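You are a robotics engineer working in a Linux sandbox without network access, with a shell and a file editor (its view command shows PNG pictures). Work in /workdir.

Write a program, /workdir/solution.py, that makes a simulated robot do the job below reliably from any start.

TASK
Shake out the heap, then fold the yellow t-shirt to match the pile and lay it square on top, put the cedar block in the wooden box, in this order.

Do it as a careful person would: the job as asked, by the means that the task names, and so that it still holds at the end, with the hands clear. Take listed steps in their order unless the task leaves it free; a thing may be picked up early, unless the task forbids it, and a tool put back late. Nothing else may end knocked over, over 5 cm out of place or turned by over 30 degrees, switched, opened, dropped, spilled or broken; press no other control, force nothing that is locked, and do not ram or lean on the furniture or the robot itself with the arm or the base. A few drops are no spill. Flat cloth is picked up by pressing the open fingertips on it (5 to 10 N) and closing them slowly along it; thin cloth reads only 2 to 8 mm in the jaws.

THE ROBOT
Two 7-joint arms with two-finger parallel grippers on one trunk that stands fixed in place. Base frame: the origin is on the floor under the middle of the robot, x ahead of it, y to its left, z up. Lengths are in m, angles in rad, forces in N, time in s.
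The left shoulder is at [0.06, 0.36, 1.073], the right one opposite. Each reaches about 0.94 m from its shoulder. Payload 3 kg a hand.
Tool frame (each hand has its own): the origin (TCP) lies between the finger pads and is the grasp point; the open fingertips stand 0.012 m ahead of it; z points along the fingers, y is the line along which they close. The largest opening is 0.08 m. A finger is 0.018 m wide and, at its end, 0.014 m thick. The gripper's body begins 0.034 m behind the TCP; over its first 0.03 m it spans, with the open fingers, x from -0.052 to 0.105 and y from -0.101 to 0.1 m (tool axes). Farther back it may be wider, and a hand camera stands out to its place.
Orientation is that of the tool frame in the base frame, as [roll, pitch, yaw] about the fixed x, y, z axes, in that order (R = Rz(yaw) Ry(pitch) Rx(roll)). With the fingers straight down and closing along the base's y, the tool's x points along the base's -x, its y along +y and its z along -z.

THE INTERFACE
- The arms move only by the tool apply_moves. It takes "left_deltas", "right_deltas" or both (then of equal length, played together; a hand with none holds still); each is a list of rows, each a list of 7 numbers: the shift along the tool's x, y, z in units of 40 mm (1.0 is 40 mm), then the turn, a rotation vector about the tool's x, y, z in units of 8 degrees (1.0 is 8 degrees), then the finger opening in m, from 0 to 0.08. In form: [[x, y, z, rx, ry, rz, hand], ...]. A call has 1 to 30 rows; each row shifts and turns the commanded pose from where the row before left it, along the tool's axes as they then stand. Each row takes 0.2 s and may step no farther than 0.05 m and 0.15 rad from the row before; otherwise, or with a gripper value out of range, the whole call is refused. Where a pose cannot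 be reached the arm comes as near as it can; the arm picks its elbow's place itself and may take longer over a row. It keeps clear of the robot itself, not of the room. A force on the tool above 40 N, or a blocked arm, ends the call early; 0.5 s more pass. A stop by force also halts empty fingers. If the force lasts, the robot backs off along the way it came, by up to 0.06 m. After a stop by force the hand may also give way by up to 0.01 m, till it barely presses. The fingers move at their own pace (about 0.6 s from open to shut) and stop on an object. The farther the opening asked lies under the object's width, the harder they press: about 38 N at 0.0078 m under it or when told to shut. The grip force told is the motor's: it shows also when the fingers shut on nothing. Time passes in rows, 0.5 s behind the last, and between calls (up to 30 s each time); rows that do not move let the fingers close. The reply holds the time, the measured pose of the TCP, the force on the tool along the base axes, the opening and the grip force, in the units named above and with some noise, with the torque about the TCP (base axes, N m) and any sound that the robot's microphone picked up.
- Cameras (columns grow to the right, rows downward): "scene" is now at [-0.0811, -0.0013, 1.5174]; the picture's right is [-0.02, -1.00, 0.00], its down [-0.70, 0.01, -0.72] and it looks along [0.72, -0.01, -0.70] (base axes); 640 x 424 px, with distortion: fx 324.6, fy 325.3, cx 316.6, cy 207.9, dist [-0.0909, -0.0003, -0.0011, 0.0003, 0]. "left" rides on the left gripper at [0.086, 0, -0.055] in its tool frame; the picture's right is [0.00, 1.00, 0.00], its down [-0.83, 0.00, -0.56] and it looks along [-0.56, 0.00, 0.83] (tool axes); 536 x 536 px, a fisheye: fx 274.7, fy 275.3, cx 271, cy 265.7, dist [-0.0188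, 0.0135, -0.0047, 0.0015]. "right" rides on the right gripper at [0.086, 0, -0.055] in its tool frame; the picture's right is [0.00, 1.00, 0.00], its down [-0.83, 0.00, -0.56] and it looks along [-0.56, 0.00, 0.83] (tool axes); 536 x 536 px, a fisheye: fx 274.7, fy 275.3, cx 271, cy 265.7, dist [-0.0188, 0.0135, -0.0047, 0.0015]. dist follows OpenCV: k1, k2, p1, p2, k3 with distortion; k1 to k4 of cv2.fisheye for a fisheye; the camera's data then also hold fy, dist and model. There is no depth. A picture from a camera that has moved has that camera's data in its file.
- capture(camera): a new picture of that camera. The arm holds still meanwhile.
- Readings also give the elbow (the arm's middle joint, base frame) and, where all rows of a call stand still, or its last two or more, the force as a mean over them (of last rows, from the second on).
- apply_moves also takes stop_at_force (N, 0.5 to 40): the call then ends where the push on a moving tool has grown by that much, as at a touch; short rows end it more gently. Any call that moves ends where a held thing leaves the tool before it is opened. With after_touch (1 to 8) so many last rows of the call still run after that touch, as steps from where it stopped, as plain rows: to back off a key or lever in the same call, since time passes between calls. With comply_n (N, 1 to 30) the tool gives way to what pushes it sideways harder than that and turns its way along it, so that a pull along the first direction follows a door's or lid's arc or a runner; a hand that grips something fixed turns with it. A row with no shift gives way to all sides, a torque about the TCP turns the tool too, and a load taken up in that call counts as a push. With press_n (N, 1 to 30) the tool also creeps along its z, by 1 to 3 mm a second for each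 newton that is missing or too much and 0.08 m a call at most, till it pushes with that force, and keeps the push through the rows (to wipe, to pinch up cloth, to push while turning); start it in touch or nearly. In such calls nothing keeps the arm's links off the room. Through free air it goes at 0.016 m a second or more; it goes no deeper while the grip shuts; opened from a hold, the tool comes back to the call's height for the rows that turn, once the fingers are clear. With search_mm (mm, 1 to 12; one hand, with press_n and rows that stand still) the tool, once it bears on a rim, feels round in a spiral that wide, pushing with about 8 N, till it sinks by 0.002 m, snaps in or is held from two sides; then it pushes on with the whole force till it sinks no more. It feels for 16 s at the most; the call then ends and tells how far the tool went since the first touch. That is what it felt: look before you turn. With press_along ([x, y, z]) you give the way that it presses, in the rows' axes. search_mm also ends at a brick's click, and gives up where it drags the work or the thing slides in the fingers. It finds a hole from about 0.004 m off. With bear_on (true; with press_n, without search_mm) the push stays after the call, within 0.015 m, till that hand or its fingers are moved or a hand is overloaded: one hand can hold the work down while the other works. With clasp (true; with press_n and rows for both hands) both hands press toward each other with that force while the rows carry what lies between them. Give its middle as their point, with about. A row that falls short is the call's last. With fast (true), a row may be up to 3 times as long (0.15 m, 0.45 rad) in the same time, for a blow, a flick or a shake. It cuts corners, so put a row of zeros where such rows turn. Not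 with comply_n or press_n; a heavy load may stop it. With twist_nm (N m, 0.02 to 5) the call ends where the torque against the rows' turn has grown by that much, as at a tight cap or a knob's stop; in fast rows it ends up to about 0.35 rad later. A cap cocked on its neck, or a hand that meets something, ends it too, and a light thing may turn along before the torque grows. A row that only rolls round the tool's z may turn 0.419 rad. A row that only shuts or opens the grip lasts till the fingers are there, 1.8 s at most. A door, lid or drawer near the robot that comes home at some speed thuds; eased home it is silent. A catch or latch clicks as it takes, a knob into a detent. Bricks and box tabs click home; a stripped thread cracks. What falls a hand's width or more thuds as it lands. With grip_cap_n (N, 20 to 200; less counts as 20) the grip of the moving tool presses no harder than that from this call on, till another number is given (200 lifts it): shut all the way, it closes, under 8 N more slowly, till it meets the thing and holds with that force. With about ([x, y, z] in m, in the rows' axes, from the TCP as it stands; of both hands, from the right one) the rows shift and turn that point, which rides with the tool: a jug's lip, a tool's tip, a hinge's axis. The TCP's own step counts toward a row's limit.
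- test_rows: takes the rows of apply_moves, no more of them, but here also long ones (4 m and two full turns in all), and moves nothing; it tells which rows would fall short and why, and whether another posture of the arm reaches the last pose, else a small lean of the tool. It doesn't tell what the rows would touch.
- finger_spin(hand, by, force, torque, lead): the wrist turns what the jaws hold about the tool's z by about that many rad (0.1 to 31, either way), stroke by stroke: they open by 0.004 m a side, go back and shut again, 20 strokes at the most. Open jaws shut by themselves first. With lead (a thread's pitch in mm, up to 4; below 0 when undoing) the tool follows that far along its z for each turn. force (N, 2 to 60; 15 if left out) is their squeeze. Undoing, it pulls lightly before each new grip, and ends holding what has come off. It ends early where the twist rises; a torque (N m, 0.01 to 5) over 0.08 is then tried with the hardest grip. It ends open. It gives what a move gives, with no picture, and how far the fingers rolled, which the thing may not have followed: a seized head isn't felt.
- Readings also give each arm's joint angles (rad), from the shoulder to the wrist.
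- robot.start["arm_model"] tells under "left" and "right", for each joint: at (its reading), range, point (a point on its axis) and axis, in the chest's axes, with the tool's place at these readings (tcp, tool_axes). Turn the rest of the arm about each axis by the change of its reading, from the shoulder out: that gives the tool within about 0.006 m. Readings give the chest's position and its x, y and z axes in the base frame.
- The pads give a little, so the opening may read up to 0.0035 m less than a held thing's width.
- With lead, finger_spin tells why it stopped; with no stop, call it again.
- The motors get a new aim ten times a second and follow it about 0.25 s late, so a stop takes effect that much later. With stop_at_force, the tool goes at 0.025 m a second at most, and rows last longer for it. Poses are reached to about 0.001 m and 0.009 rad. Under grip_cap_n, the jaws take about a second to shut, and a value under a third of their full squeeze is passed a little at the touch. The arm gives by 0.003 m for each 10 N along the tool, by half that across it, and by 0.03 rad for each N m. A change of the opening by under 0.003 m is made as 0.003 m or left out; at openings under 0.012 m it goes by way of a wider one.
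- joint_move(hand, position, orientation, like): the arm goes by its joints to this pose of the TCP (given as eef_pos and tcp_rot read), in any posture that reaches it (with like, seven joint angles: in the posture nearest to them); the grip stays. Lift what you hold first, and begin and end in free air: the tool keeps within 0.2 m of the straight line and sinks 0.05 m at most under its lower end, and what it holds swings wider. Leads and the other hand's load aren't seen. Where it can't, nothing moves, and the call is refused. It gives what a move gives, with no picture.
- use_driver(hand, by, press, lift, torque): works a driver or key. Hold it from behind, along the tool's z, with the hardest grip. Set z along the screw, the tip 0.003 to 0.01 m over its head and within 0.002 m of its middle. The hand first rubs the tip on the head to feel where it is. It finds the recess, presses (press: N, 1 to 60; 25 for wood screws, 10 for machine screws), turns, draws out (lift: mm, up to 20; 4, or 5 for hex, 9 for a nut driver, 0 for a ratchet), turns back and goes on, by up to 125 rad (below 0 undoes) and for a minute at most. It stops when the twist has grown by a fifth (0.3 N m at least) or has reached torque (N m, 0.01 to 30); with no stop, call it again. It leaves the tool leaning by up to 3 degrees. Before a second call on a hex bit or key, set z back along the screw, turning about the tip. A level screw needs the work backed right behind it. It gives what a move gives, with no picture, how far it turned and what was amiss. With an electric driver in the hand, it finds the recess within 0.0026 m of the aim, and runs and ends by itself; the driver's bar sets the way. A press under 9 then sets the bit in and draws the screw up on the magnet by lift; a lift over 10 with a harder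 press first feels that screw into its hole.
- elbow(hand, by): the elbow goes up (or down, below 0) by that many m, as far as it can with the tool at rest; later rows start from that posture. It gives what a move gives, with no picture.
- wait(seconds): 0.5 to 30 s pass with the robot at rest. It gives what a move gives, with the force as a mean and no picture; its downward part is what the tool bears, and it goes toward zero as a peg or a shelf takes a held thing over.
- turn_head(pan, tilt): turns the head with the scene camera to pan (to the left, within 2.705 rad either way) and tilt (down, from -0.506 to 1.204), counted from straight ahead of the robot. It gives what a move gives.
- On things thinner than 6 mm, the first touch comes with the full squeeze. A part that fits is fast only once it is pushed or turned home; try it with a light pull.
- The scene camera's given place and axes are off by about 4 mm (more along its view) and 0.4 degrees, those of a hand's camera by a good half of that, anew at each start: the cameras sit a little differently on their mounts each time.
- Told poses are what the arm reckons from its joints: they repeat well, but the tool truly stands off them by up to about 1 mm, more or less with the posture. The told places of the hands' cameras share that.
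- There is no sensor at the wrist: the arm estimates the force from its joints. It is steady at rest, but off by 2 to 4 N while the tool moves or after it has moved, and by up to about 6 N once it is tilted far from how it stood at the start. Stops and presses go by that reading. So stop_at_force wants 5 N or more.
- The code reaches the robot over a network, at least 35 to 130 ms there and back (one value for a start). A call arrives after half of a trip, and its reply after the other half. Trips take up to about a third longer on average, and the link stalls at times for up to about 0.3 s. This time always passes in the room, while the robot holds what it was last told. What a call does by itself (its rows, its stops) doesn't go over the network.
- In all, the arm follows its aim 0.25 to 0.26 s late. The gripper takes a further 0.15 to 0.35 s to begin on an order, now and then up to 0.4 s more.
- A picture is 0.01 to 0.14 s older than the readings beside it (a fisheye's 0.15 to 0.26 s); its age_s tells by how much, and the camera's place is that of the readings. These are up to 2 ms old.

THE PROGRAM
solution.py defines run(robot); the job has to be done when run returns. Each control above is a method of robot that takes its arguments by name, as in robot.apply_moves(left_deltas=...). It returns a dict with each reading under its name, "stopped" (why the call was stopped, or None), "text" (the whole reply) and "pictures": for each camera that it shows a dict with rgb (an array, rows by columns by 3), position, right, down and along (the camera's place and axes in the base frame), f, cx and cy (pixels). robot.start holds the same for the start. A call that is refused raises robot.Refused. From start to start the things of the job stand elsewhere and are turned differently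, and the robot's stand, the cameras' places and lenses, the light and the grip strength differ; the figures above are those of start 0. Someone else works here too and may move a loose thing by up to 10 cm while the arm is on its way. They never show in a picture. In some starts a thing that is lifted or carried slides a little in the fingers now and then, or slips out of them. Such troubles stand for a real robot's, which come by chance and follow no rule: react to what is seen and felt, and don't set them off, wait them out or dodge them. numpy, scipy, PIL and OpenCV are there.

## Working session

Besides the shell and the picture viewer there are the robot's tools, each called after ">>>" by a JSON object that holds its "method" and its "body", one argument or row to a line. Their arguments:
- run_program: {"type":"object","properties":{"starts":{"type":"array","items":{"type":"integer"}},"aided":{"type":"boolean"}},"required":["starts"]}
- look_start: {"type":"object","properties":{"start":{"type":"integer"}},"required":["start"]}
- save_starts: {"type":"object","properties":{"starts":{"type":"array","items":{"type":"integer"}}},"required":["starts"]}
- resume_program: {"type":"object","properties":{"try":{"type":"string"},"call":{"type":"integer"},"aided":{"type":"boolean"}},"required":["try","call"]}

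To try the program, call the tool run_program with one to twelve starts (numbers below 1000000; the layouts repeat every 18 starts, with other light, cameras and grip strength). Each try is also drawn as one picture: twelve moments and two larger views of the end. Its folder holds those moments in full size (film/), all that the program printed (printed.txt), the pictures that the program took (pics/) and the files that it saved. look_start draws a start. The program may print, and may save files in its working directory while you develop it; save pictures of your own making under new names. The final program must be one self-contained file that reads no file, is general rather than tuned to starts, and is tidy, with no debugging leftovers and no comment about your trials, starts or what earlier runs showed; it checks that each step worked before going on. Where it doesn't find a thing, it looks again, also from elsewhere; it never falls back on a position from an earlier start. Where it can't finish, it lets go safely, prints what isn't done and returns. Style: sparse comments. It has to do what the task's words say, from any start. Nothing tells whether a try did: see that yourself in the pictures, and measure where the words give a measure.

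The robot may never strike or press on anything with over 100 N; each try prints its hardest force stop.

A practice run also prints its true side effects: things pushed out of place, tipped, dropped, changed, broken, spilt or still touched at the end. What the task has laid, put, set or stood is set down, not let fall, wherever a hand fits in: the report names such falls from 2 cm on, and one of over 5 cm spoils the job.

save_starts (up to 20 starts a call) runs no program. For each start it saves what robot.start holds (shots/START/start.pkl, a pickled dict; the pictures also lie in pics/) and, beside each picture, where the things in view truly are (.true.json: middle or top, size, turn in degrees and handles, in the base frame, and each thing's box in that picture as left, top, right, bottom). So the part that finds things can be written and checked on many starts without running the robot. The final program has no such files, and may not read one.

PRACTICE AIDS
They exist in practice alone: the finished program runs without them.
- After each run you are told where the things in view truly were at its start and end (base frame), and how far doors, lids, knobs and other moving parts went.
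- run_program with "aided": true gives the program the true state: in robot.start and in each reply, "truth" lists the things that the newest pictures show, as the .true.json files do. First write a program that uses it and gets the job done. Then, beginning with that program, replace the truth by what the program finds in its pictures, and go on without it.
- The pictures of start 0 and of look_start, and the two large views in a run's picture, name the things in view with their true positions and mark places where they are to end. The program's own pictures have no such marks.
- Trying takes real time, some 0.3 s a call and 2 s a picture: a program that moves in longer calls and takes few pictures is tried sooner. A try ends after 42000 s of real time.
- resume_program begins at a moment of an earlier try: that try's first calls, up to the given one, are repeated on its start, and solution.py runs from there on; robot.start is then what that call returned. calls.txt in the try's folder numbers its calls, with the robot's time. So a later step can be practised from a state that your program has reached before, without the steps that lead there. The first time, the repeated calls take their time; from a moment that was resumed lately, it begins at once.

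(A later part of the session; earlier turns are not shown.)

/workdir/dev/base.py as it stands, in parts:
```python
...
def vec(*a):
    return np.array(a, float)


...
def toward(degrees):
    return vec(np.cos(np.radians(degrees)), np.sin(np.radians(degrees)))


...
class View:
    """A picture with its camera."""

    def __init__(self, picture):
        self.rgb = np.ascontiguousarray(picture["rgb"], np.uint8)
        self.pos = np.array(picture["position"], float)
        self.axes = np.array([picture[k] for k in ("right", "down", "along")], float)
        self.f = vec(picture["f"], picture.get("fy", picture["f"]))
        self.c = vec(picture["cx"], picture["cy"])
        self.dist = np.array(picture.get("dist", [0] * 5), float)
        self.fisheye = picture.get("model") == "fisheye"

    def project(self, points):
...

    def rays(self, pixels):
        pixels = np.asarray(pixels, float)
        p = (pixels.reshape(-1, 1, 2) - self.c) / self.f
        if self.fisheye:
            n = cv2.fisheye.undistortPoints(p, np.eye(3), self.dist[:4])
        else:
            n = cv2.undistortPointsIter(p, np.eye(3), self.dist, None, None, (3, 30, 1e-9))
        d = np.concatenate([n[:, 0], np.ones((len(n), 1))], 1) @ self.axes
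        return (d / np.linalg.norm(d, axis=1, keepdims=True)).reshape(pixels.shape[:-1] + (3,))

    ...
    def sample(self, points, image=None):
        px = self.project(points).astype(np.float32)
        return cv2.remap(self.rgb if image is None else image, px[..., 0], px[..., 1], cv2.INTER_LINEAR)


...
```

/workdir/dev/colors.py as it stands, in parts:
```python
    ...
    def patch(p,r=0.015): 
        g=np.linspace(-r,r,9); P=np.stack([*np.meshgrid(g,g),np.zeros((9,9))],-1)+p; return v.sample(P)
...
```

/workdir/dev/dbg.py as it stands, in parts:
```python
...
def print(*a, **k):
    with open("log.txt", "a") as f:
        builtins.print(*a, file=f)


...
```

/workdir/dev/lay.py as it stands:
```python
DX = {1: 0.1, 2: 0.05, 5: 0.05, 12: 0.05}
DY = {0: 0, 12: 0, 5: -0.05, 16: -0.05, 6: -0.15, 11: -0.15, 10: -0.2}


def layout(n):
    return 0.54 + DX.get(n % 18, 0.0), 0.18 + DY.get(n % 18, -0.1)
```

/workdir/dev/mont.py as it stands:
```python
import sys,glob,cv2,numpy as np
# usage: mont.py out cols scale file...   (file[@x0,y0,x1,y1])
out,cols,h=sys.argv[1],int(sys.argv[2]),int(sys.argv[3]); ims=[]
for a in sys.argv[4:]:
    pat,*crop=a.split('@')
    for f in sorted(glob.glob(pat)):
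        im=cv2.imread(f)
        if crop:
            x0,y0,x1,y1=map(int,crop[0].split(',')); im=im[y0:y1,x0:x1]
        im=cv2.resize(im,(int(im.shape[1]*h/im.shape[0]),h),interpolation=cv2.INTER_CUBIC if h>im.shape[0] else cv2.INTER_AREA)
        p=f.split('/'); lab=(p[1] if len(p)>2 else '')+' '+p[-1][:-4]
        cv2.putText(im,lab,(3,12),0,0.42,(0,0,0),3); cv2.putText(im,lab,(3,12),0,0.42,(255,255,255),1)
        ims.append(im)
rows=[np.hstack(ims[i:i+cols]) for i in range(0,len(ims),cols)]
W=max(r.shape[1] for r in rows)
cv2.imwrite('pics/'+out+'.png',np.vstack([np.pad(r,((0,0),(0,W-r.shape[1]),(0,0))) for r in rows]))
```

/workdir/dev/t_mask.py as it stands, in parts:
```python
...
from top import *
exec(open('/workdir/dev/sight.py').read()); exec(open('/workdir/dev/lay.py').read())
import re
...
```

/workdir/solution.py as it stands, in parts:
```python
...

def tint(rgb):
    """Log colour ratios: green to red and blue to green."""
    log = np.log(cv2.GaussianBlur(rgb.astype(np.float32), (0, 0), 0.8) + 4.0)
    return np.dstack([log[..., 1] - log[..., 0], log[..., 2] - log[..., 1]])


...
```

View /workdir/pics/m1.png

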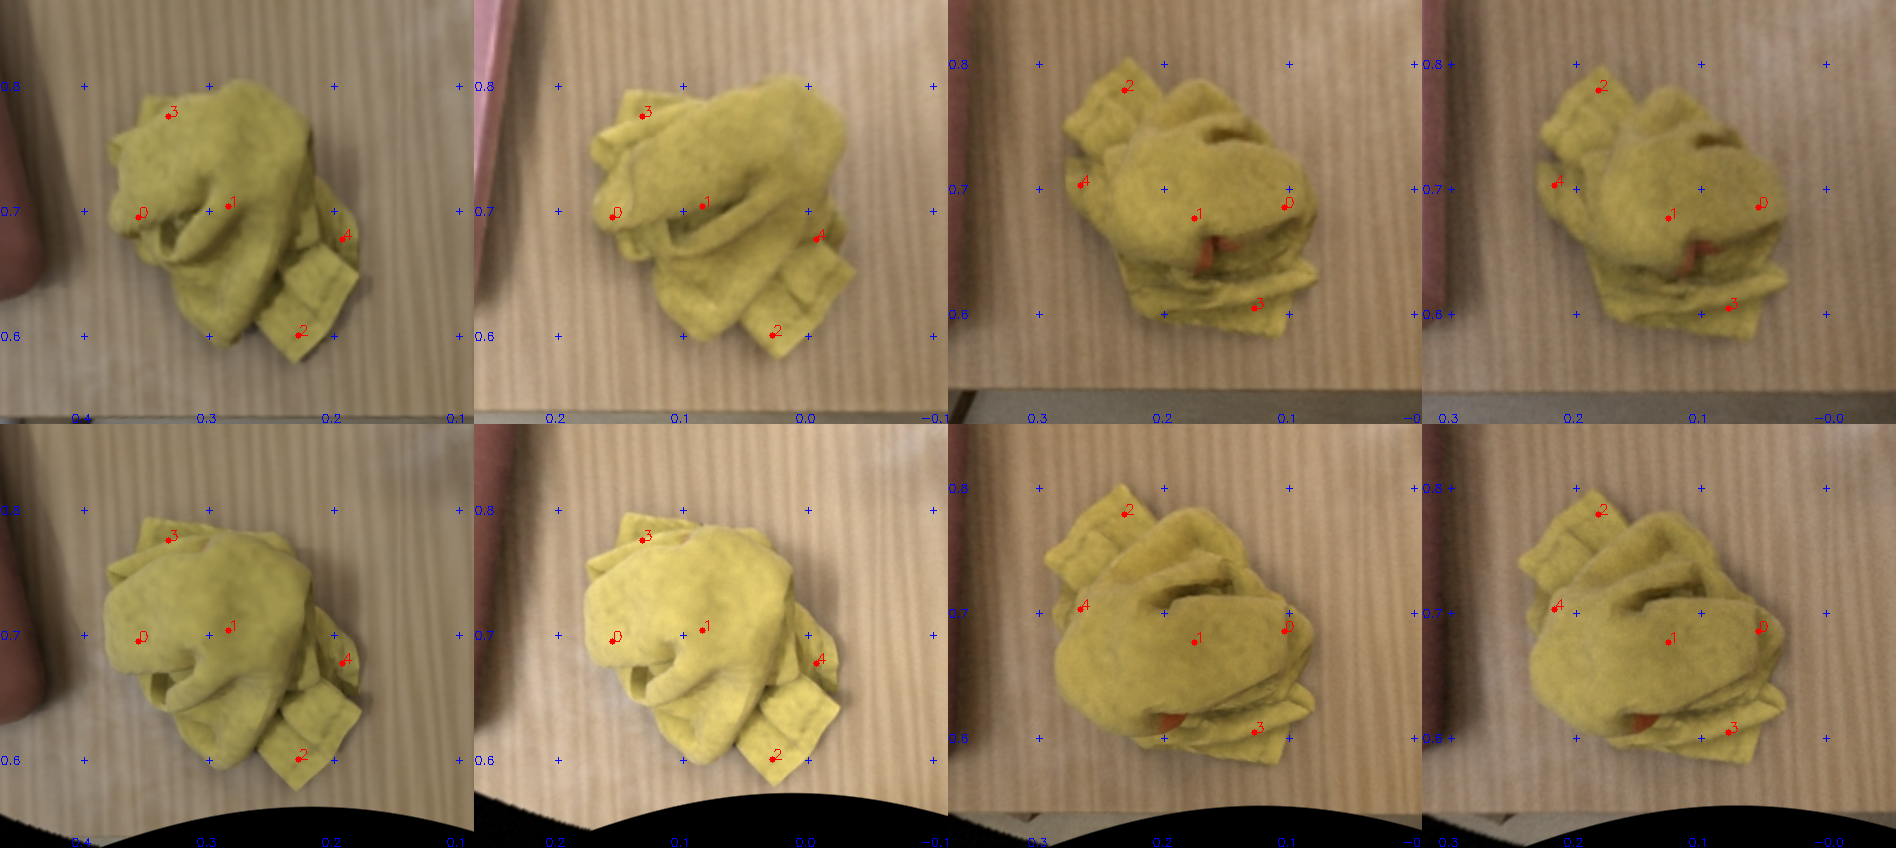

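View /workdir/pics/m2.png

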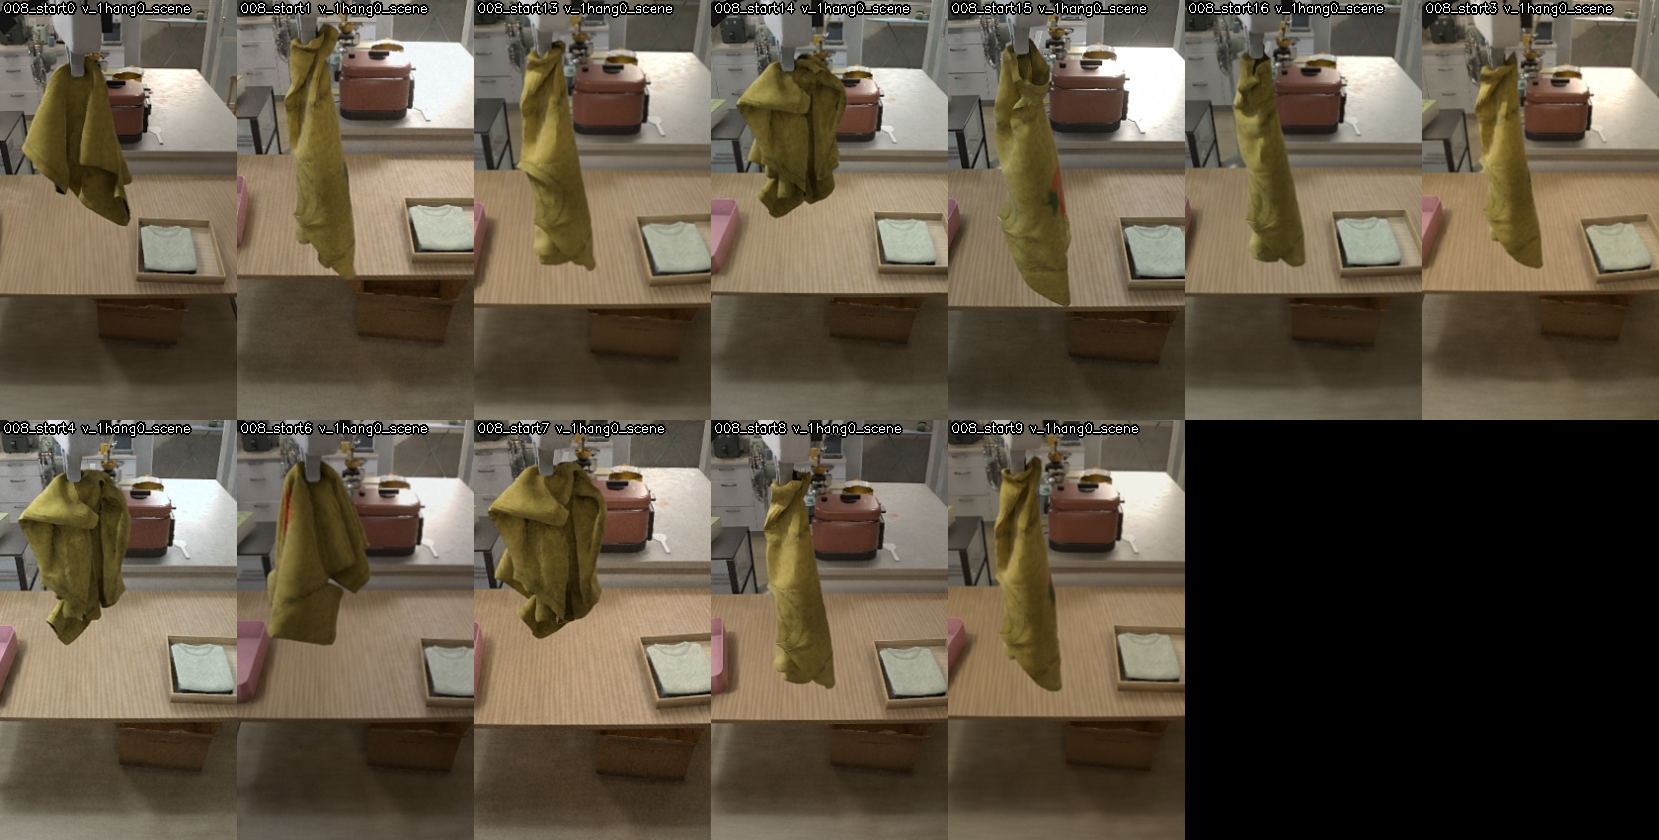

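View /workdir/pics/m3.png

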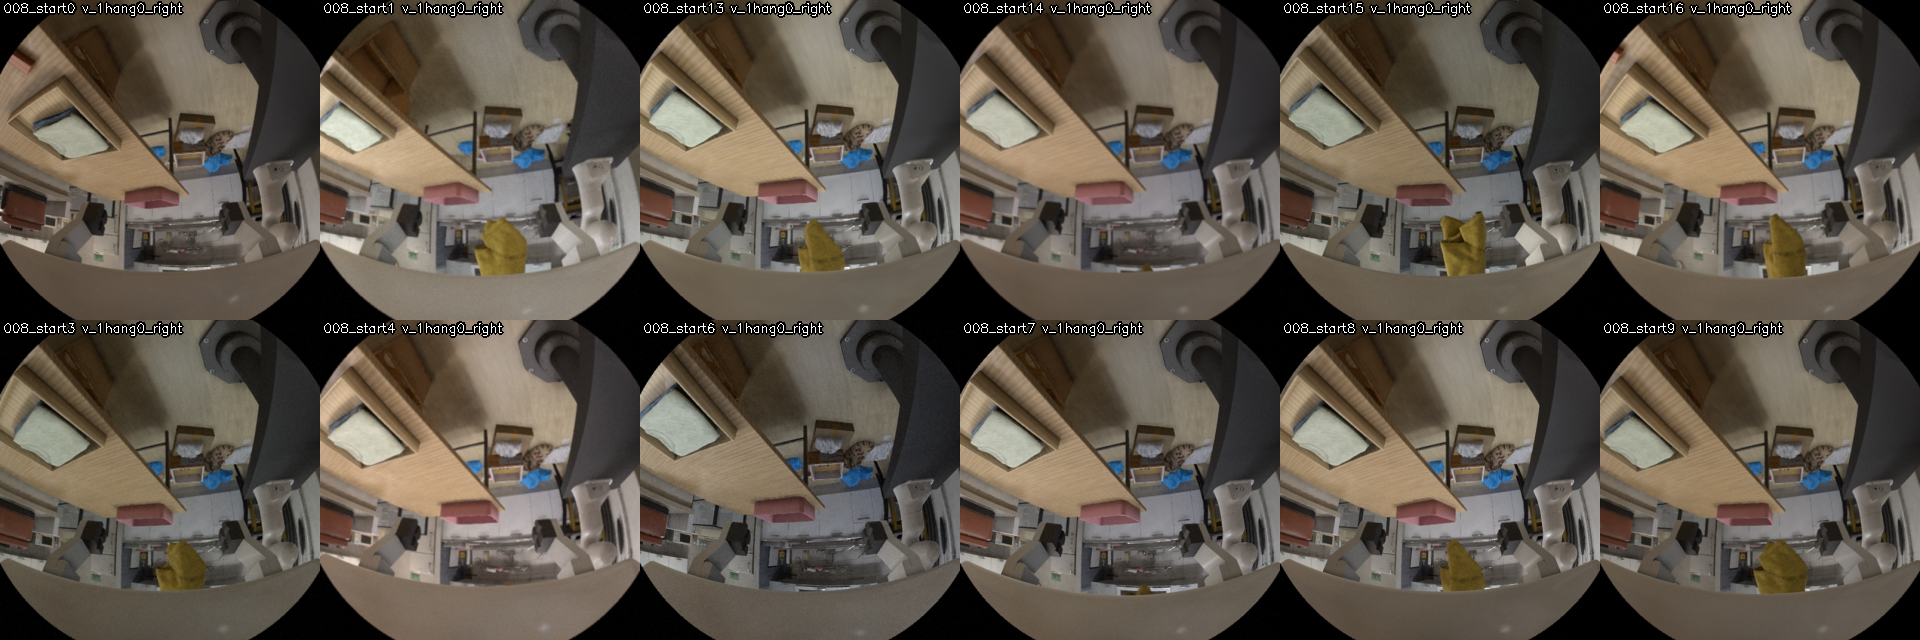

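```bash
cd /workdir; python3 dev/mont.py m2 5 330 'runs/008_start*/v_2spread_scene.png@80,0,560,424' 'runs/008_start1[456]/v_3hh_scene.png@80,0,560,424'; python3 dev/mont.py m1 4 480 'runs/008_start1[456]/v_3ss_left.png' runs/009_start16/v_5half_left.png runs/010_start16/v_5half_left.png runs/011_start16/v_5half_left.png runs/011_start16/v_7two_left.png runs/013_start16/v_9placed_right.png; cat runs/008_start16/log.txt | cut -c1-260 | head -30
```

```text
route Y 0 1 0.54 0.13
  # 0heap {'own_corners': [[0.695, 0.306, 0.731], [0.704, 0.234, 0.731], [0.601, 0.178, 0.731], [0.776, 0.282, 0.731]], 'neck': [0.677, 0.143, 0.735], 'lies_open': 0.2, 'top_z': 0.841}
pinch-down real=63 t=5.9 l p=[0.618, 0.184, 0.751] w=0.0499 F=[0.2, 1.3, 4.4] r p=[0.36, -0.33, 1.001] w=0.0800 F=[1.7, -1.3, 0.3] stop= None
pinch-shut real=409 t=12.1 l p=[0.619, 0.184, 0.747] w=0.0032 F=[1.4, 0.3, 7.2] r p=[0.36, -0.33, 1.001] w=0.0800 F=[1.9, -1.0, 0.3] stop= None
shake real=597 t=17.4 l p=[0.421, 0.06, 1.419] w=0.0029 F=[-0.2, -0.3, -0.3] r p=[0.36, -0.33, 1.0] w=0.0800 F=[0.9, -0.6, -0.1] stop= None
  # 1hang0 {'own_corners': [[0.46, 0.095, 0.958], [0.383, 0.044, 1.113], [0.388, 0.069, 1.398], [0.434, 0.008, 0.965]], 'neck': [0.416, 0.09, 1.175], 'lies_open': 0.09, 'top_z': 1.428}
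air-shut real=733 t=22.7 l p=[0.421, 0.06, 1.418] w=0.0029 F=[0.6, -0.3, -1.1] r p=[0.434, 0.016, 0.989] w=0.0074 F=[1.0, -1.8, 2.0] stop= None
spread real=869 t=26.1 l p=[0.44, 0.341, 1.15] w=0.0029 F=[0.3, 0.7, -0.1] r p=[0.44, -0.082, 1.151] w=0.0038 F=[-0.1, 1.3, -2.9] stop= None
  # 2spread {'own_corners': [[0.448, -0.03, 0.857], [0.442, 0.27, 0.847], [0.412, 0.35, 1.133], [0.438, -0.103, 1.143]], 'neck': [0.451, 0.118, 1.056], 'lies_open': 0.17, 'top_z': 1.175}
ss-laid real=992 t=29.4 l p=[0.776, 0.341, 0.871] w=0.0029 F=[0.3, 0.3, 1.2] r p=[0.776, -0.08, 0.871] w=0.0038 F=[0.2, -0.7, 1.3] stop= None
  # 3ss {'own_corners': [[0.593, -0.03, 0.732], [0.598, 0.284, 0.734], [0.777, 0.348, 0.731], [0.776, -0.106, 0.731]], 'neck': [0.793, 0.123, 0.736], 'lies_open': 0.58, 'top_z': 0.771}
pinch-down real=1152 t=38.9 l p=[0.611, 0.266, 0.748] w=0.0451 F=[0.2, 0.7, 0.1] r p=[0.603, -0.013, 0.749] w=0.0445 F=[1.8, -0.3, -0.8] stop= None
pinch-shut real=1223 t=41.3 l p=[0.612, 0.266, 0.744] w=0.0032 F=[0.0, -0.2, 7.2] r p=[0.605, -0.012, 0.743] w=0.0035 F=[-0.2, -0.3, 8.0] stop= None
  # 3hh {'own_corners': [[0.462, -0.048, 1.184], [0.461, 0.25, 1.187], [0.462, 0.262, 0.848], [0.458, -0.064, 0.849]], 'neck': [0.526, 0.101, 0.788], 'lies_open': 0.2, 'top_z': 1.204}
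  # 3hhlaid {'own_corners': [[0.818, 0.232, 0.737], [0.739, 0.41, 0.961], [0.547, 0.314, 0.745], [0.704, 0.084, 0.748]], 'neck': [0.57, 0.165, 0.732], 'lies_open': 0.57, 'top_z': 0.975}
pinch-down real=1647 t=57.1 l p=[0.739, 0.399, 0.97] w=0.0032 F=[1.0, -1.2, -0.7] r p=[0.605, 0.292, 0.756] w=0.0448 F=[-0.4, -2.7, 4.6] stop= stopped in row 10 (right hand): the force on the tool passed its limit at 50 N (the readings are from after the stop)
pinch-shut real=1696 t=59.4 l p=[0.739, 0.399, 0.97] w=0.0032 F=[1.0, -1.1, -0.6] r p=[0.606, 0.293, 0.754] w=0.0000 F=[-0.3, -2.1, 0.4] stop= None
  # 4side {'own_corners': [[0.531, 0.25, 0.988], [0.539, 0.336, 1.26], [0.59, 0.339, 0.926], [0.509, 0.252, 0.773]], 'neck': [0.495, 0.343, 0.837], 'lies_open': 0.15, 'top_z': 1.274}
shake real=1815 t=65.1 l p=[0.54, 0.325, 1.27] w=0.0032 F=[1.1, -0.7, -1.2] r p=[0.543, -0.034, 1.25] w=0.0000 F=[1.3, -2.0, -0.4] stop= None
  # 4sideshaken {'own_corners': [[0.561, 0.272, 0.985], [0.539, 0.337, 1.261], [0.544, 0.35, 0.922], [0.579, 0.314, 0.774]], 'neck': [0.499, 0.359, 0.838], 'lies_open': 0.13, 'top_z': 1.275}
  # 5out {'own_corners': [[0.889, 0.268, 0.885], [0.894, 0.335, 1.161], [0.922, 0.359, 0.826], [0.818, 0.343, 0.735]], 'neck': [0.84, 0.353, 0.742], 'lies_open': 0.15, 'top_z': 1.174}
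side-laid real=2002 t=73.5 l p=[0.549, 0.324, 0.756] w=0.0032 F=[1.7, 0.9, 0.5] r p=[0.57, -0.037, 0.754] w=0.0000 F=[-0.2, -0.5, -0.4] stop= None
  # 6side {'own_corners': [[0.815, 0.283, 0.751], [0.531, 0.332, 0.73], [0.861, 0.384, 0.737], [0.745, 0.32, 0.731]], 'neck': [0.759, 0.329, 0.731], 'lies_open': 0.28, 'top_z': 0.806}
  frame hem 0.288 len 0.089 head 14 faceup False
  frame hem 0.288 len 0.089 head 14 faceup False
pinch-down real=2101 t=88.4 l p=[0.583, 0.262, 0.895] w=0.0451 F=[0.5, 0.3, 0.8] r p=[0.58, 0.074, 0.936] w=0.0445 F=[0.0, -2.4, -0.7] stop= None
pinch-shut real=2105 t=89.7 l p=[0.586, 0.274, 0.889] w=0.0451 F=[-0.3, -0.6, 0.8] r p=[0.583, 0.067, 0.928] w=0.0445 F=[0.0, -0.7, -0.2] stop= stopped in row 4 (right hand): the arm was blocked (hand on the other arm); the commanded pose is now the measured o
  # 6fliphang {'own_corners': [[0.815, 0.283, 0.751], [0.531, 0.332, 0.73], [0.861, 0.384, 0.737], [0.745, 0.32, 0.731]], 'neck': [0.759, 0.329, 0.731], 'lies_open': 0.28, 'top_z': 0.806}
flipped real=2168 t=97.5 l p=[0.855, 0.327, 0.761] w=0.0000 F=[0.8, 0.3, -0.8] r p=[0.797, 0.116, 0.765] w=0.0000 F=[1.7, -3.0, 0.5] stop= None
  # 6flipped {'own_corners': [[0.816, 0.285, 0.749], [0.535, 0.336, 0.731], [0.86, 0.386, 0.733], [0.745, 0.32, 0.731]], 'neck': [0.759, 0.329, 0.731], 'lies_open': 0.27, 'top_z': 0.796}
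```

View /workdir/pics/m2.png

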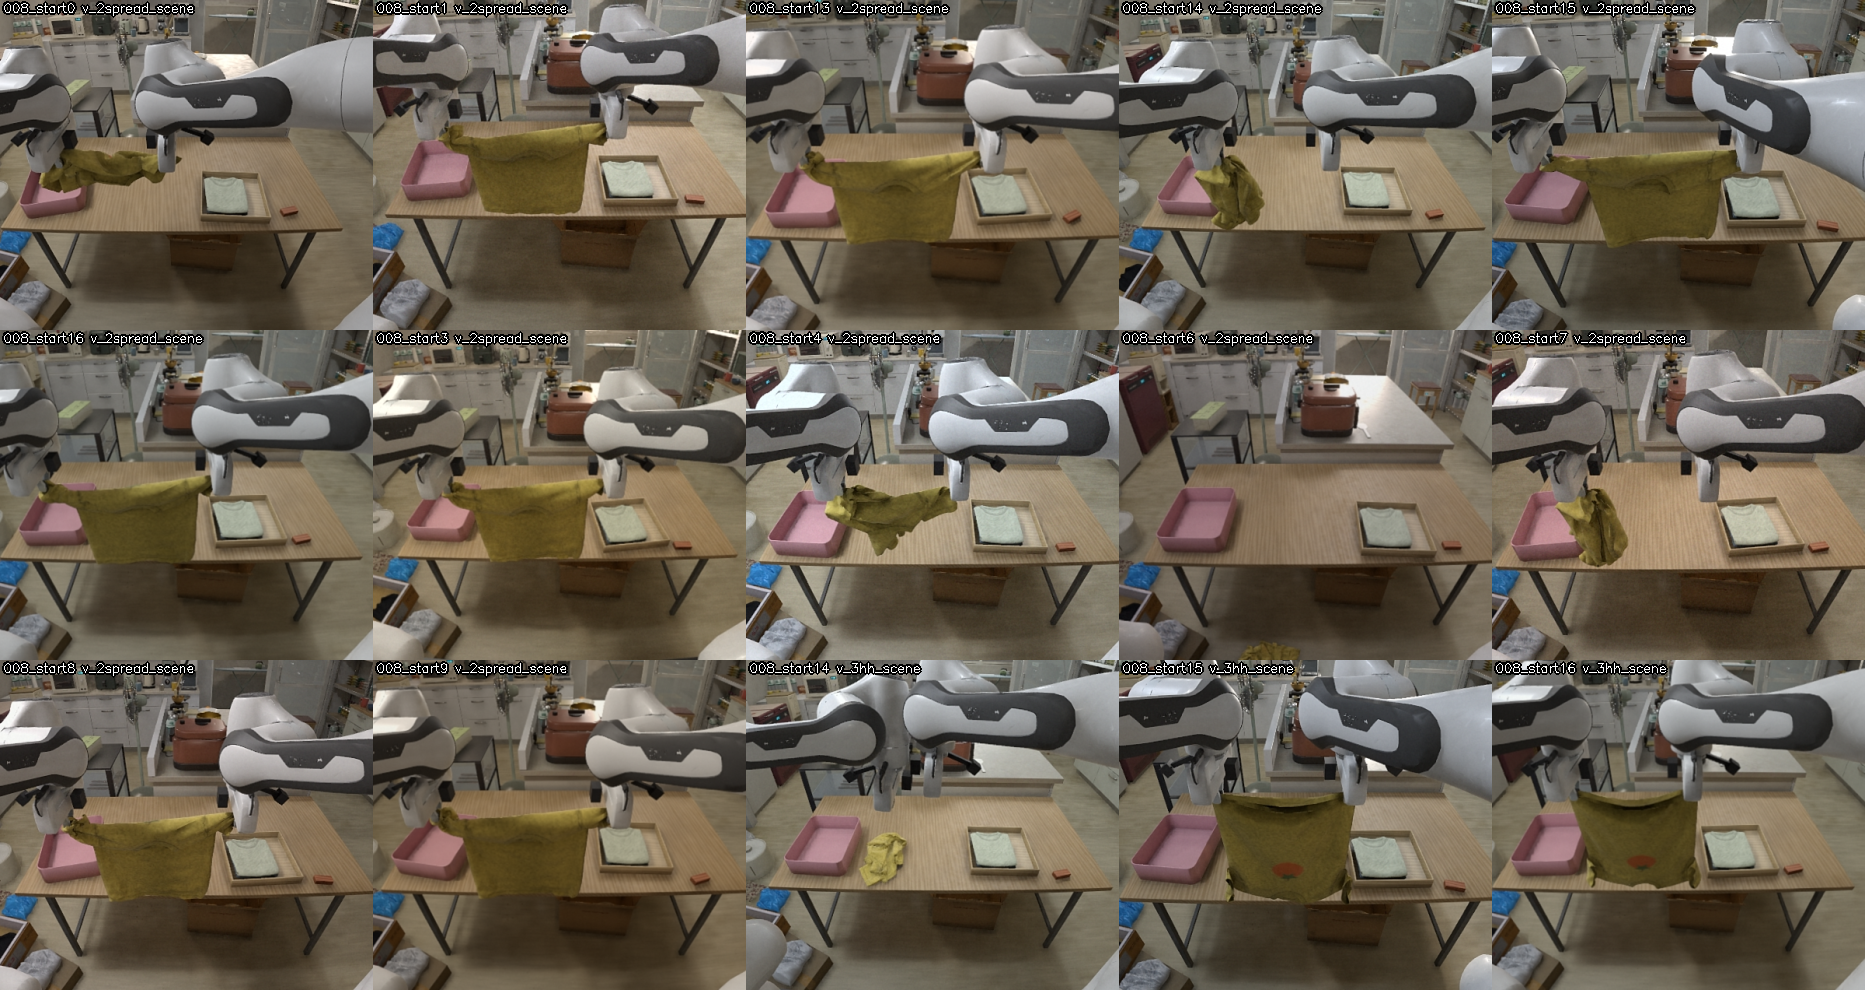

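View /workdir/pics/m1.png

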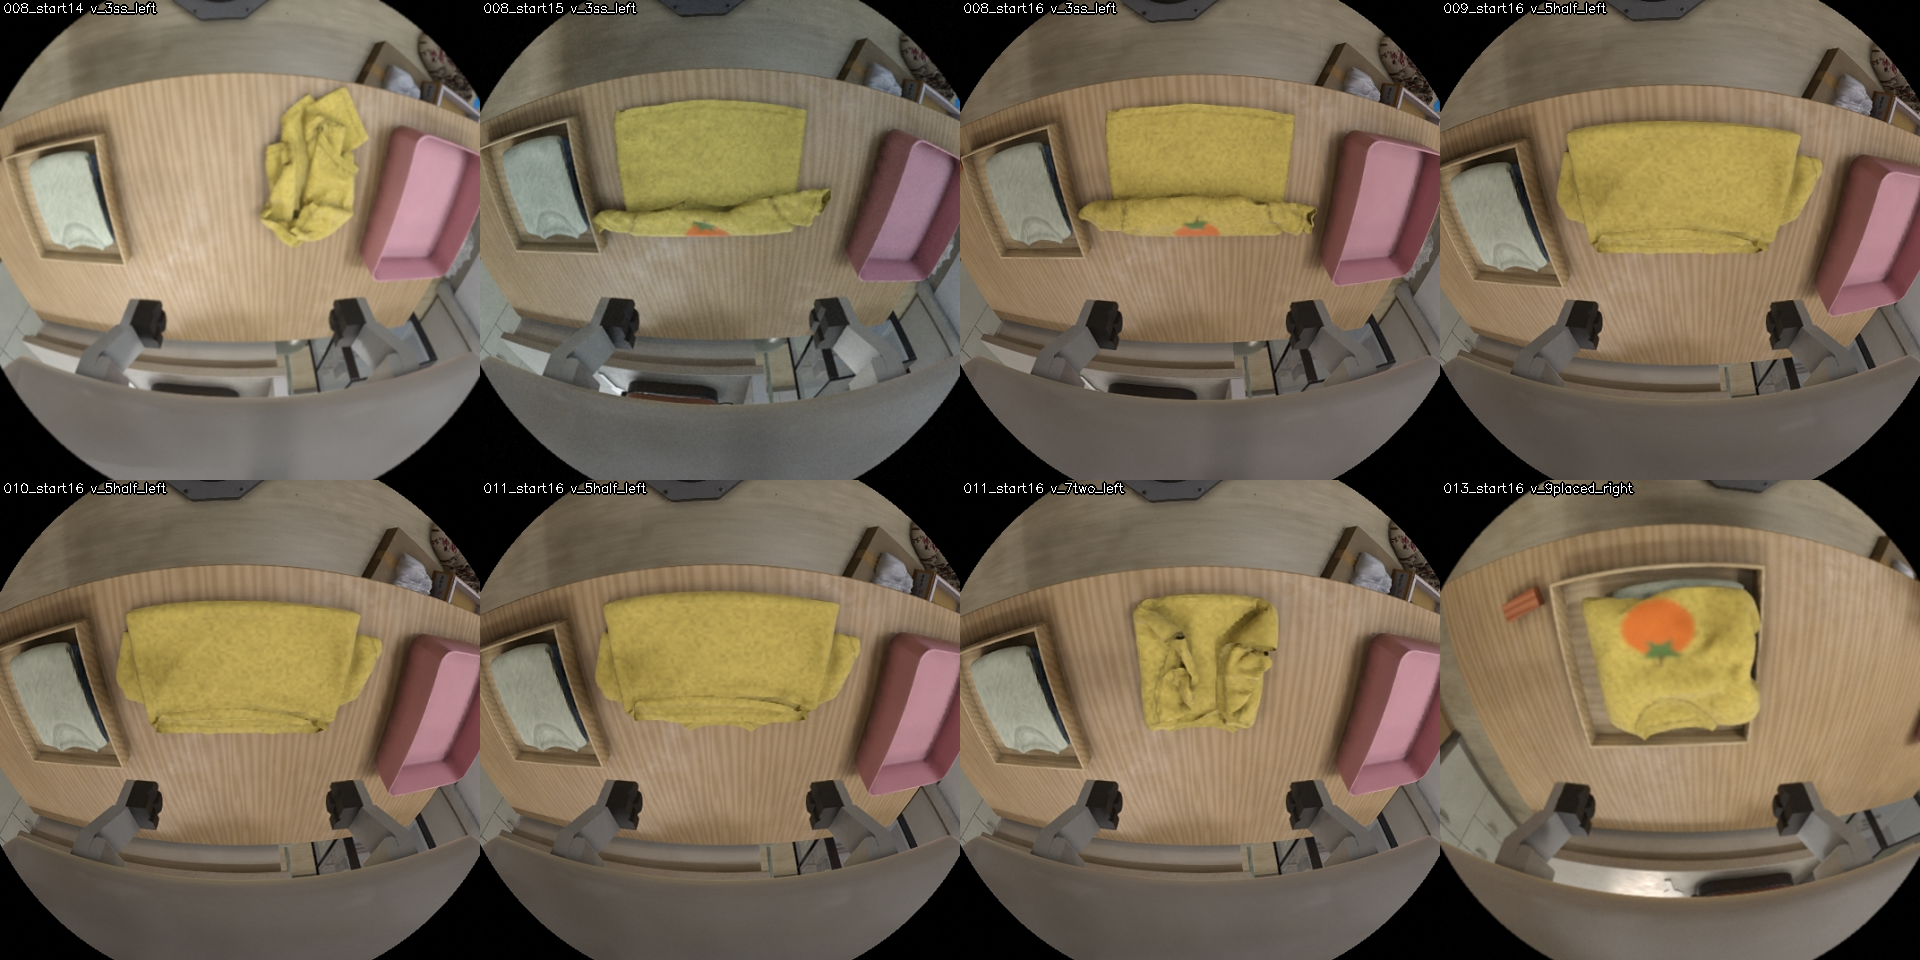

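```bash
cd /workdir; cat > dev/sight.py <<'E'


def tint(rgb):
    """Log colour ratios: green to red and blue to green."""
    log = np.log(cv2.GaussianBlur(rgb.astype(np.float32), (0, 0), 0.8) + 4.0)
    return np.dstack([log[..., 1] - log[..., 0], log[..., 2] - log[..., 1]])


def grid(xs, ys, cell):
    return np.stack(np.meshgrid(np.arange(*xs, cell), np.arange(*ys, cell), indexing="ij"), -1)


def raised(xy, z):
    return np.concatenate([xy, np.full(np.shape(xy)[:-1] + (1,), z)], -1)


def around(centre, radius):
    return (centre[0] - radius, centre[0] + radius), (centre[1] - radius, centre[1] + radius)


def largest(mask):
    labels, count = ndimage.label(mask)
    return labels == 1 + np.argmax(np.bincount(labels.ravel())[1:]) if count else mask


# Colours, by their tint relative to that of the table top.
def yellow(a, b):
    return b + 0.3 * np.minimum(a, 0.0) < -0.23


def orange(a, b):
    return (a < -0.3) & (b < -0.1)


def shirt(a, b):
    return yellow(a, b) | orange(a, b)


def green(a, b):
    return (a > 0.085) & (b > 0.02) & (b < 0.3)


def pink(a, b):
    return (a < -0.02) & (b - a > 0.25) & (b > 0.12)


def cedar(a, b):
    return (a < -0.15) & (b < 0.08)


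class Plan:
    """A picture seen from straight above, on a level plane."""

    def __init__(self, view, xs, ys, z, cell=0.002):
        self.cell, self.origin, self.xy = cell, vec(xs[0], ys[0]), grid(xs, ys, cell)
        points = raised(self.xy, z)
        self.light = np.log(view.sample(points).astype(np.float32).mean(-1) + 4.0)
        self.tint = view.sample(points, view.tint) - view.wood
        self.seen = view.sees(points)

    def mask(self, colour):
        mask = ndimage.binary_opening(colour(*np.moveaxis(self.tint, -1, 0)) & self.seen)
        return ndimage.binary_fill_holes(largest(mask))

    def at(self, image, points):
        index = (np.asarray(points, float) - self.origin) / self.cell
        return ndimage.map_coordinates(image.astype(np.float32), np.moveaxis(index, -1, 0), order=1)

    def area(self, mask):
        return mask.sum() * self.cell**2


def table_height(views, xs, ys):
    """The level at which two pictures agree best."""
    def agreement(z, cell):
        a, b = (Plan(view, xs, ys, z, cell) for view in views)
        both = ndimage.binary_erosion(a.seen & b.seen, iterations=4)
        u, v = (np.tanh((p.light - cv2.GaussianBlur(p.light, (0, 0), 3)) / 0.02)[both] for p in (a, b))
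        return u @ v / (np.linalg.norm(u) * np.linalg.norm(v) + 1e-9)

    z = max(np.arange(0.6, 0.9, 0.003), key=lambda z: agreement(z, 0.004))
    return max(np.arange(z - 0.004, z + 0.004, 0.001), key=lambda z: agreement(z, 0.002))


def table_edge(view, z, ys):
    """The x of the near edge."""
    plan = Plan(view, (0.4, 0.8), ys, z)
    warm = np.median(-plan.tint.sum(-1), axis=1)
    step = np.convolve(np.pad(warm, 6, mode="edge"), [1] * 6 + [0] + [-1] * 6, "valid")
    return plan.xy[np.argmax(step), 0, 0]


def rectangle(points):
    """Middle, heading of the side nearer to x, and the sizes along and across it, of a filled patch."""
    def extent(angle):
        q = points @ np.array([toward(angle), toward(angle + 90)]).T
        return np.percentile(q, [1.5, 98.5], axis=0)

    angle = min(np.arange(-45.0, 45.0, 0.5), key=lambda a: np.prod(np.diff(extent(a), axis=0)))
    low, high = extent(angle)
    return (low + high) / 2 @ np.array([toward(angle), toward(angle + 90)]), angle, (high - low) / 0.97


def find_cuff(plan, mask):
    """The squarest sleeve end on the outline: score, middle of its edge and heading into the cloth."""
    depth = ndimage.distance_transform_edt(mask) - ndimage.distance_transform_edt(~mask)
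    side = np.clip(depth * plan.cell / 0.004, -1, 1)
    rim = plan.xy[mask & ~ndimage.binary_erosion(mask)]
    best = (-1.0, None, None)
    for half in (0.038, 0.042, 0.046):
        def frame(margin):
            front = [(-margin, w) for w in np.linspace(-half - margin, half + margin, 11)]
            return np.array(front + [(d, s * (half + margin)) for d in (0.008, 0.016, 0.024) for s in (-1, 1)])

        for angle in np.arange(-180.0, 180.0, 4.0):
            axes = np.array([toward(angle), toward(angle + 90)])
            inside, outside = (plan.at(side, rim[:, None] + frame(m) @ axes).mean(1) for m in (-0.005, 0.005))
            score = (inside - outside) / 2
            if len(score) and score.max() > best[0]:
                best = (score.max(), rim[np.argmax(score)], angle)
    return best
E
python3 - <<'E'
s=open('/workdir/dev/base.py').read()
s=s.replace('''    def __init__(self, picture):
        self.rgb = np.ascontiguousarray(picture["rgb"], np.uint8)
''','''    def __init__(self, picture, wood=0.0):
        self.rgb = np.ascontiguousarray(picture["rgb"], np.uint8)
        log = np.log(cv2.GaussianBlur(self.rgb.astype(np.float32), (0, 0), 0.8) + 4.0)
        self.tint, self.wood = np.diff(log, axis=-1), wood
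''')
s=s.replace('''    def rays(self, pixels):''','''    def sees(self, points):
        px = self.project(points)
        inside = ((px >= 1) & (px <= vec(*self.rgb.shape[1::-1]) - 2)).all(-1)
        if self.fisheye:
            u, v = np.moveaxis((px - self.c) / self.f, -1, 0)
            inside &= (np.hypot(u, v) < 1.05) & (v < 0.22)
        return inside

    def rays(self, pixels):''')
open('/workdir/dev/base.py','w').write(s)
s=open('/workdir/dev/sight.py').read()
i=s.index('def tint'); j=s.index('def grid')
open('/workdir/dev/sight.py','w').write(s[:i]+s[j:])
E
cat > dev/lib.py <<'E'
import sys,glob,re,ast,json,time,os
sys.path.insert(0,'/workdir/dev')
exec(open('/workdir/dev/base.py').read()); exec(open('/workdir/dev/sight.py').read())
from lay import layout
def load(f,wood=0.0):
    d=json.load(open(f[:-4]+'.json')); d['rgb']=cv2.imread(f)[:,:,::-1]; return View(d,wood)
def woodof(v,z=0.73):
    p=Plan(v,(0.66,0.95),(-0.5,0.4),z,0.005); return np.median((p.tint+v.wood)[p.seen],0)
def T14(n): return [ast.literal_eval(l) for l in open(f'/workdir/runs/014_start{n}/log.txt') if l.startswith("{'yellow")][0]
N14=(0,1,2,3,5,6,7,8,10,11,12,17)
def show(view,xs,ys,z,cell=0.001):
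    return view.sample(raised(grid(xs,ys,cell),z))[::-1,::-1,::-1].copy()
np.set_printoptions(precision=3,suppress=True,linewidth=200)
E
cat > dev/t1.py <<'E'
exec(open('/workdir/dev/lib.py').read())
for n in N14:
    d=f'runs/014_start{n}/'; T=T14(n)
    L,R,S=[load(d+f'v_0over_{c}.png') for c in ('left','right','scene')]
    t=time.time(); z=table_height((L,R),(0.55,0.95),(-0.25,0.25)); t=time.time()-t
    for v in (L,R,S): v.wood=woodof(v,z)
    e=[table_edge(v,z,(-0.1,0.2)) for v in (L,R,S)]
    P=Plan(L,(0.5,1.0),(-0.2,0.6),z); m=P.mask(yellow); t2=time.time(); cuff=find_cuff(P,m); t2=time.time()-t2
    B=Plan(L,(0.5,1.0),(0,0.8),z); pk=B.xy[B.mask(pink)]
    print(n,'z %.3f (%.1fs)'%(z,t),'edge',np.array(e),layout(n)[0],'cuff %.2f'%cuff[0],cuff[1]-T['yellow t-shirt']['own_corners'][2][:2],cuff[2],'(%.1f)'%t2,'basket',round(pk[:,1].min()-layout(n)[1],3))
    print('    wood',L.wood,woodof(load(d+'v_1close0_left.png'))-L.wood,R.wood,woodof(load(d+'v_1close0_right.png'))-R.wood,woodof(load(d+'v_2block_right.png'))-R.wood,S.wood)
E
python3 dev/t1.py
```

```text
0 z 0.727 (1.4s) edge [0.534 0.54  0.498] 0.54 cuff 0.83 [ 0.015 -0.028] 56.0 (0.3) basket 0.286
    wood [-0.122 -0.221] [-0.013 -0.026] [-0.181 -0.265] [-0.013 -0.024] [0.017 0.046] [-0.143 -0.228]
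1 z 0.729 (1.4s) edge [0.588 0.626 0.632] 0.64 cuff 0.84 [ 0.023 -0.036] 56.0 (0.2) basket 0.286
    wood [-0.171 -0.233] [-0.01  -0.022] [-0.141 -0.226] [-0.003 -0.007] [0.039 0.077] [-0.134 -0.198]
2 z 0.731 (1.0s) edge [0.58  0.586 0.564] 0.5900000000000001 cuff 0.97 [0.003 0.028] -132.0 (0.2) basket 0.27
    wood [-0.173 -0.228] [-0.019 -0.033] [-0.148 -0.226] [-0.005 -0.01 ] [0.027 0.029] [-0.102 -0.172]
3 z 0.728 (1.1s) edge [0.536 0.538 0.526] 0.54 cuff 0.86 [ 0.017 -0.034] 52.0 (0.2) basket 0.312
    wood [-0.131 -0.28 ] [-0.014 -0.024] [-0.134 -0.268] [-0.007 -0.014] [0.168 0.153] [-0.173 -0.304]
5 z 0.725 (1.1s) edge [0.576 0.58  0.568] 0.5900000000000001 cuff 0.96 [0.003 0.034] -132.0 (0.3) basket 0.298
    wood [-0.135 -0.237] [-0.019 -0.034] [-0.18  -0.278] [-0.009 -0.016] [0.018 0.037] [-0.185 -0.262]
6 z 0.732 (1.1s) edge [0.654 0.622 0.662] 0.54 cuff 0.95 [-0.005  0.026] -132.0 (0.2) basket 0.282
    wood [-0.164 -0.204] [-0.012 -0.024] [-0.131 -0.208] [-0.003 -0.012] [0.172 0.148] [-0.149 -0.183]
7 z 0.732 (1.2s) edge [0.538 0.538 0.518] 0.54 cuff 0.96 [-0.001  0.028] -132.0 (0.3) basket 0.266
    wood [-0.1   -0.187] [-0.013 -0.019] [-0.151 -0.229] [-0.004 -0.004] [0.16  0.129] [-0.165 -0.236]
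8 z 0.734 (1.2s) edge [0.538 0.54  0.506] 0.54 cuff 0.87 [ 0.015 -0.036] 52.0 (0.2) basket 0.254
    wood [-0.164 -0.245] [-0.016 -0.025] [-0.158 -0.247] [-0.006 -0.009] [0.171 0.155] [-0.169 -0.254]
10 z 0.734 (1.3s) edge [0.638 0.652 0.658] 0.54 cuff 0.90 [ 0.013 -0.038] 48.0 (0.2) basket 0.254
    wood [-0.142 -0.196] [-0.01  -0.017] [-0.125 -0.211] [-0.001 -0.012] [0.166 0.122] [-0.058 -0.128]
11 z 0.724 (1.2s) edge [0.63 0.66 0.66] 0.54 cuff 0.96 [0.005 0.028] -132.0 (0.2) basket 0.272
    wood [-0.158 -0.221] [-0.01 -0.02] [-0.105 -0.206] [-0.003 -0.01 ] [0.169 0.141] [-0.075 -0.129]
12 z 0.733 (1.3s) edge [0.58  0.582 0.54 ] 0.5900000000000001 cuff 0.83 [ 0.019 -0.028] 52.0 (0.3) basket 0.286
    wood [-0.124 -0.17 ] [-0.021 -0.043] [-0.13  -0.168] [-0.011 -0.014] [0.039 0.073] [-0.095 -0.109]
17 z 0.737 (1.3s) edge [0.536 0.54  0.522] 0.54 cuff 0.96 [-0.003  0.026] -132.0 (0.2) basket 0.284
    wood [-0.181 -0.271] [-0.011 -0.02 ] [-0.16  -0.271] [-0.006 -0.011] [-0.001  0.   ] [-0.137 -0.23 ]
```

```bash
cd /workdir; cat > dev/t2.py <<'E'
exec(open('/workdir/dev/lib.py').read())
rows=[]
for n in N14:
    d=f'runs/014_start{n}/'; T=T14(n)
    L,R,S=[load(d+f'v_0over_{c}.png') for c in ('left','right','scene')]
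    out=[]
    for v,ys in ((L,(-0.1,0.4)),(R,(-0.5,0.1))):
        v.wood=woodof(v)
        p=Plan(v,(0.4,0.8),ys,0.73)
        im=np.dstack([p.light,2*p.tint])
        g=np.linalg.norm(ndimage.uniform_filter1d(im[4:]-im[:-4],15,axis=1),axis=-1)
        prof=np.percentile(g,35,axis=1); i=np.argmax(prof); x=p.xy[i+2,0,0]
        far=abs(np.arange(len(prof))-i)>8
        out.append((round(x,3),round(prof[i],3),round(prof[far].max(),3)))
    print(n,layout(n)[0],[tuple(map(float,o)) for o in out])
    rows.append(show(R,(0.45,1.0),(-0.7,0.0),0.77,0.0015))
cv2.imwrite('pics/m1.png',np.vstack([np.hstack(rows[i:i+4]) for i in (0,4,8)]))
E
python3 dev/t2.py
```

```text
0 0.54 [(0.534, 0.28700000047683716, 0.027000000700354576), (0.542, 0.2759999930858612, 0.04600000008940697)]
1 0.64 [(0.64, 0.6449999809265137, 0.12399999797344208), (0.638, 0.5370000004768372, 0.11400000005960464)]
2 0.5900000000000001 [(0.596, 0.621999979019165, 0.16099999845027924), (0.596, 0.4819999933242798, 0.15299999713897705)]
3 0.54 [(0.54, 0.29499998688697815, 0.04100000113248825), (0.54, 0.3330000042915344, 0.04399999976158142)]
5 0.5900000000000001 [(0.59, 0.47600001096725464, 0.15700000524520874), (0.59, 0.3050000071525574, 0.12399999797344208)]
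6 0.54 [(0.536, 0.30300000309944153, 0.04100000113248825), (0.538, 0.29100000858306885, 0.041999999433755875)]
7 0.54 [(0.54, 0.3370000123977661, 0.06599999964237213), (0.54, 0.34299999475479126, 0.057999998331069946)]
8 0.54 [(0.54, 0.29600000381469727, 0.04500000178813934), (0.542, 0.328000009059906, 0.03500000014901161)]
10 0.54 [(0.54, 0.2770000100135803, 0.05000000074505806), (0.538, 0.3569999933242798, 0.03700000047683716)]
11 0.54 [(0.548, 0.30000001192092896, 0.04600000008940697), (0.54, 0.33500000834465027, 0.04100000113248825)]
12 0.5900000000000001 [(0.594, 0.6019999980926514, 0.15000000596046448), (0.59, 0.5920000076293945, 0.11599999666213989)]
17 0.54 [(0.542, 0.35600000619888306, 0.04800000041723251), (0.542, 0.33500000834465027, 0.03999999910593033)]
```

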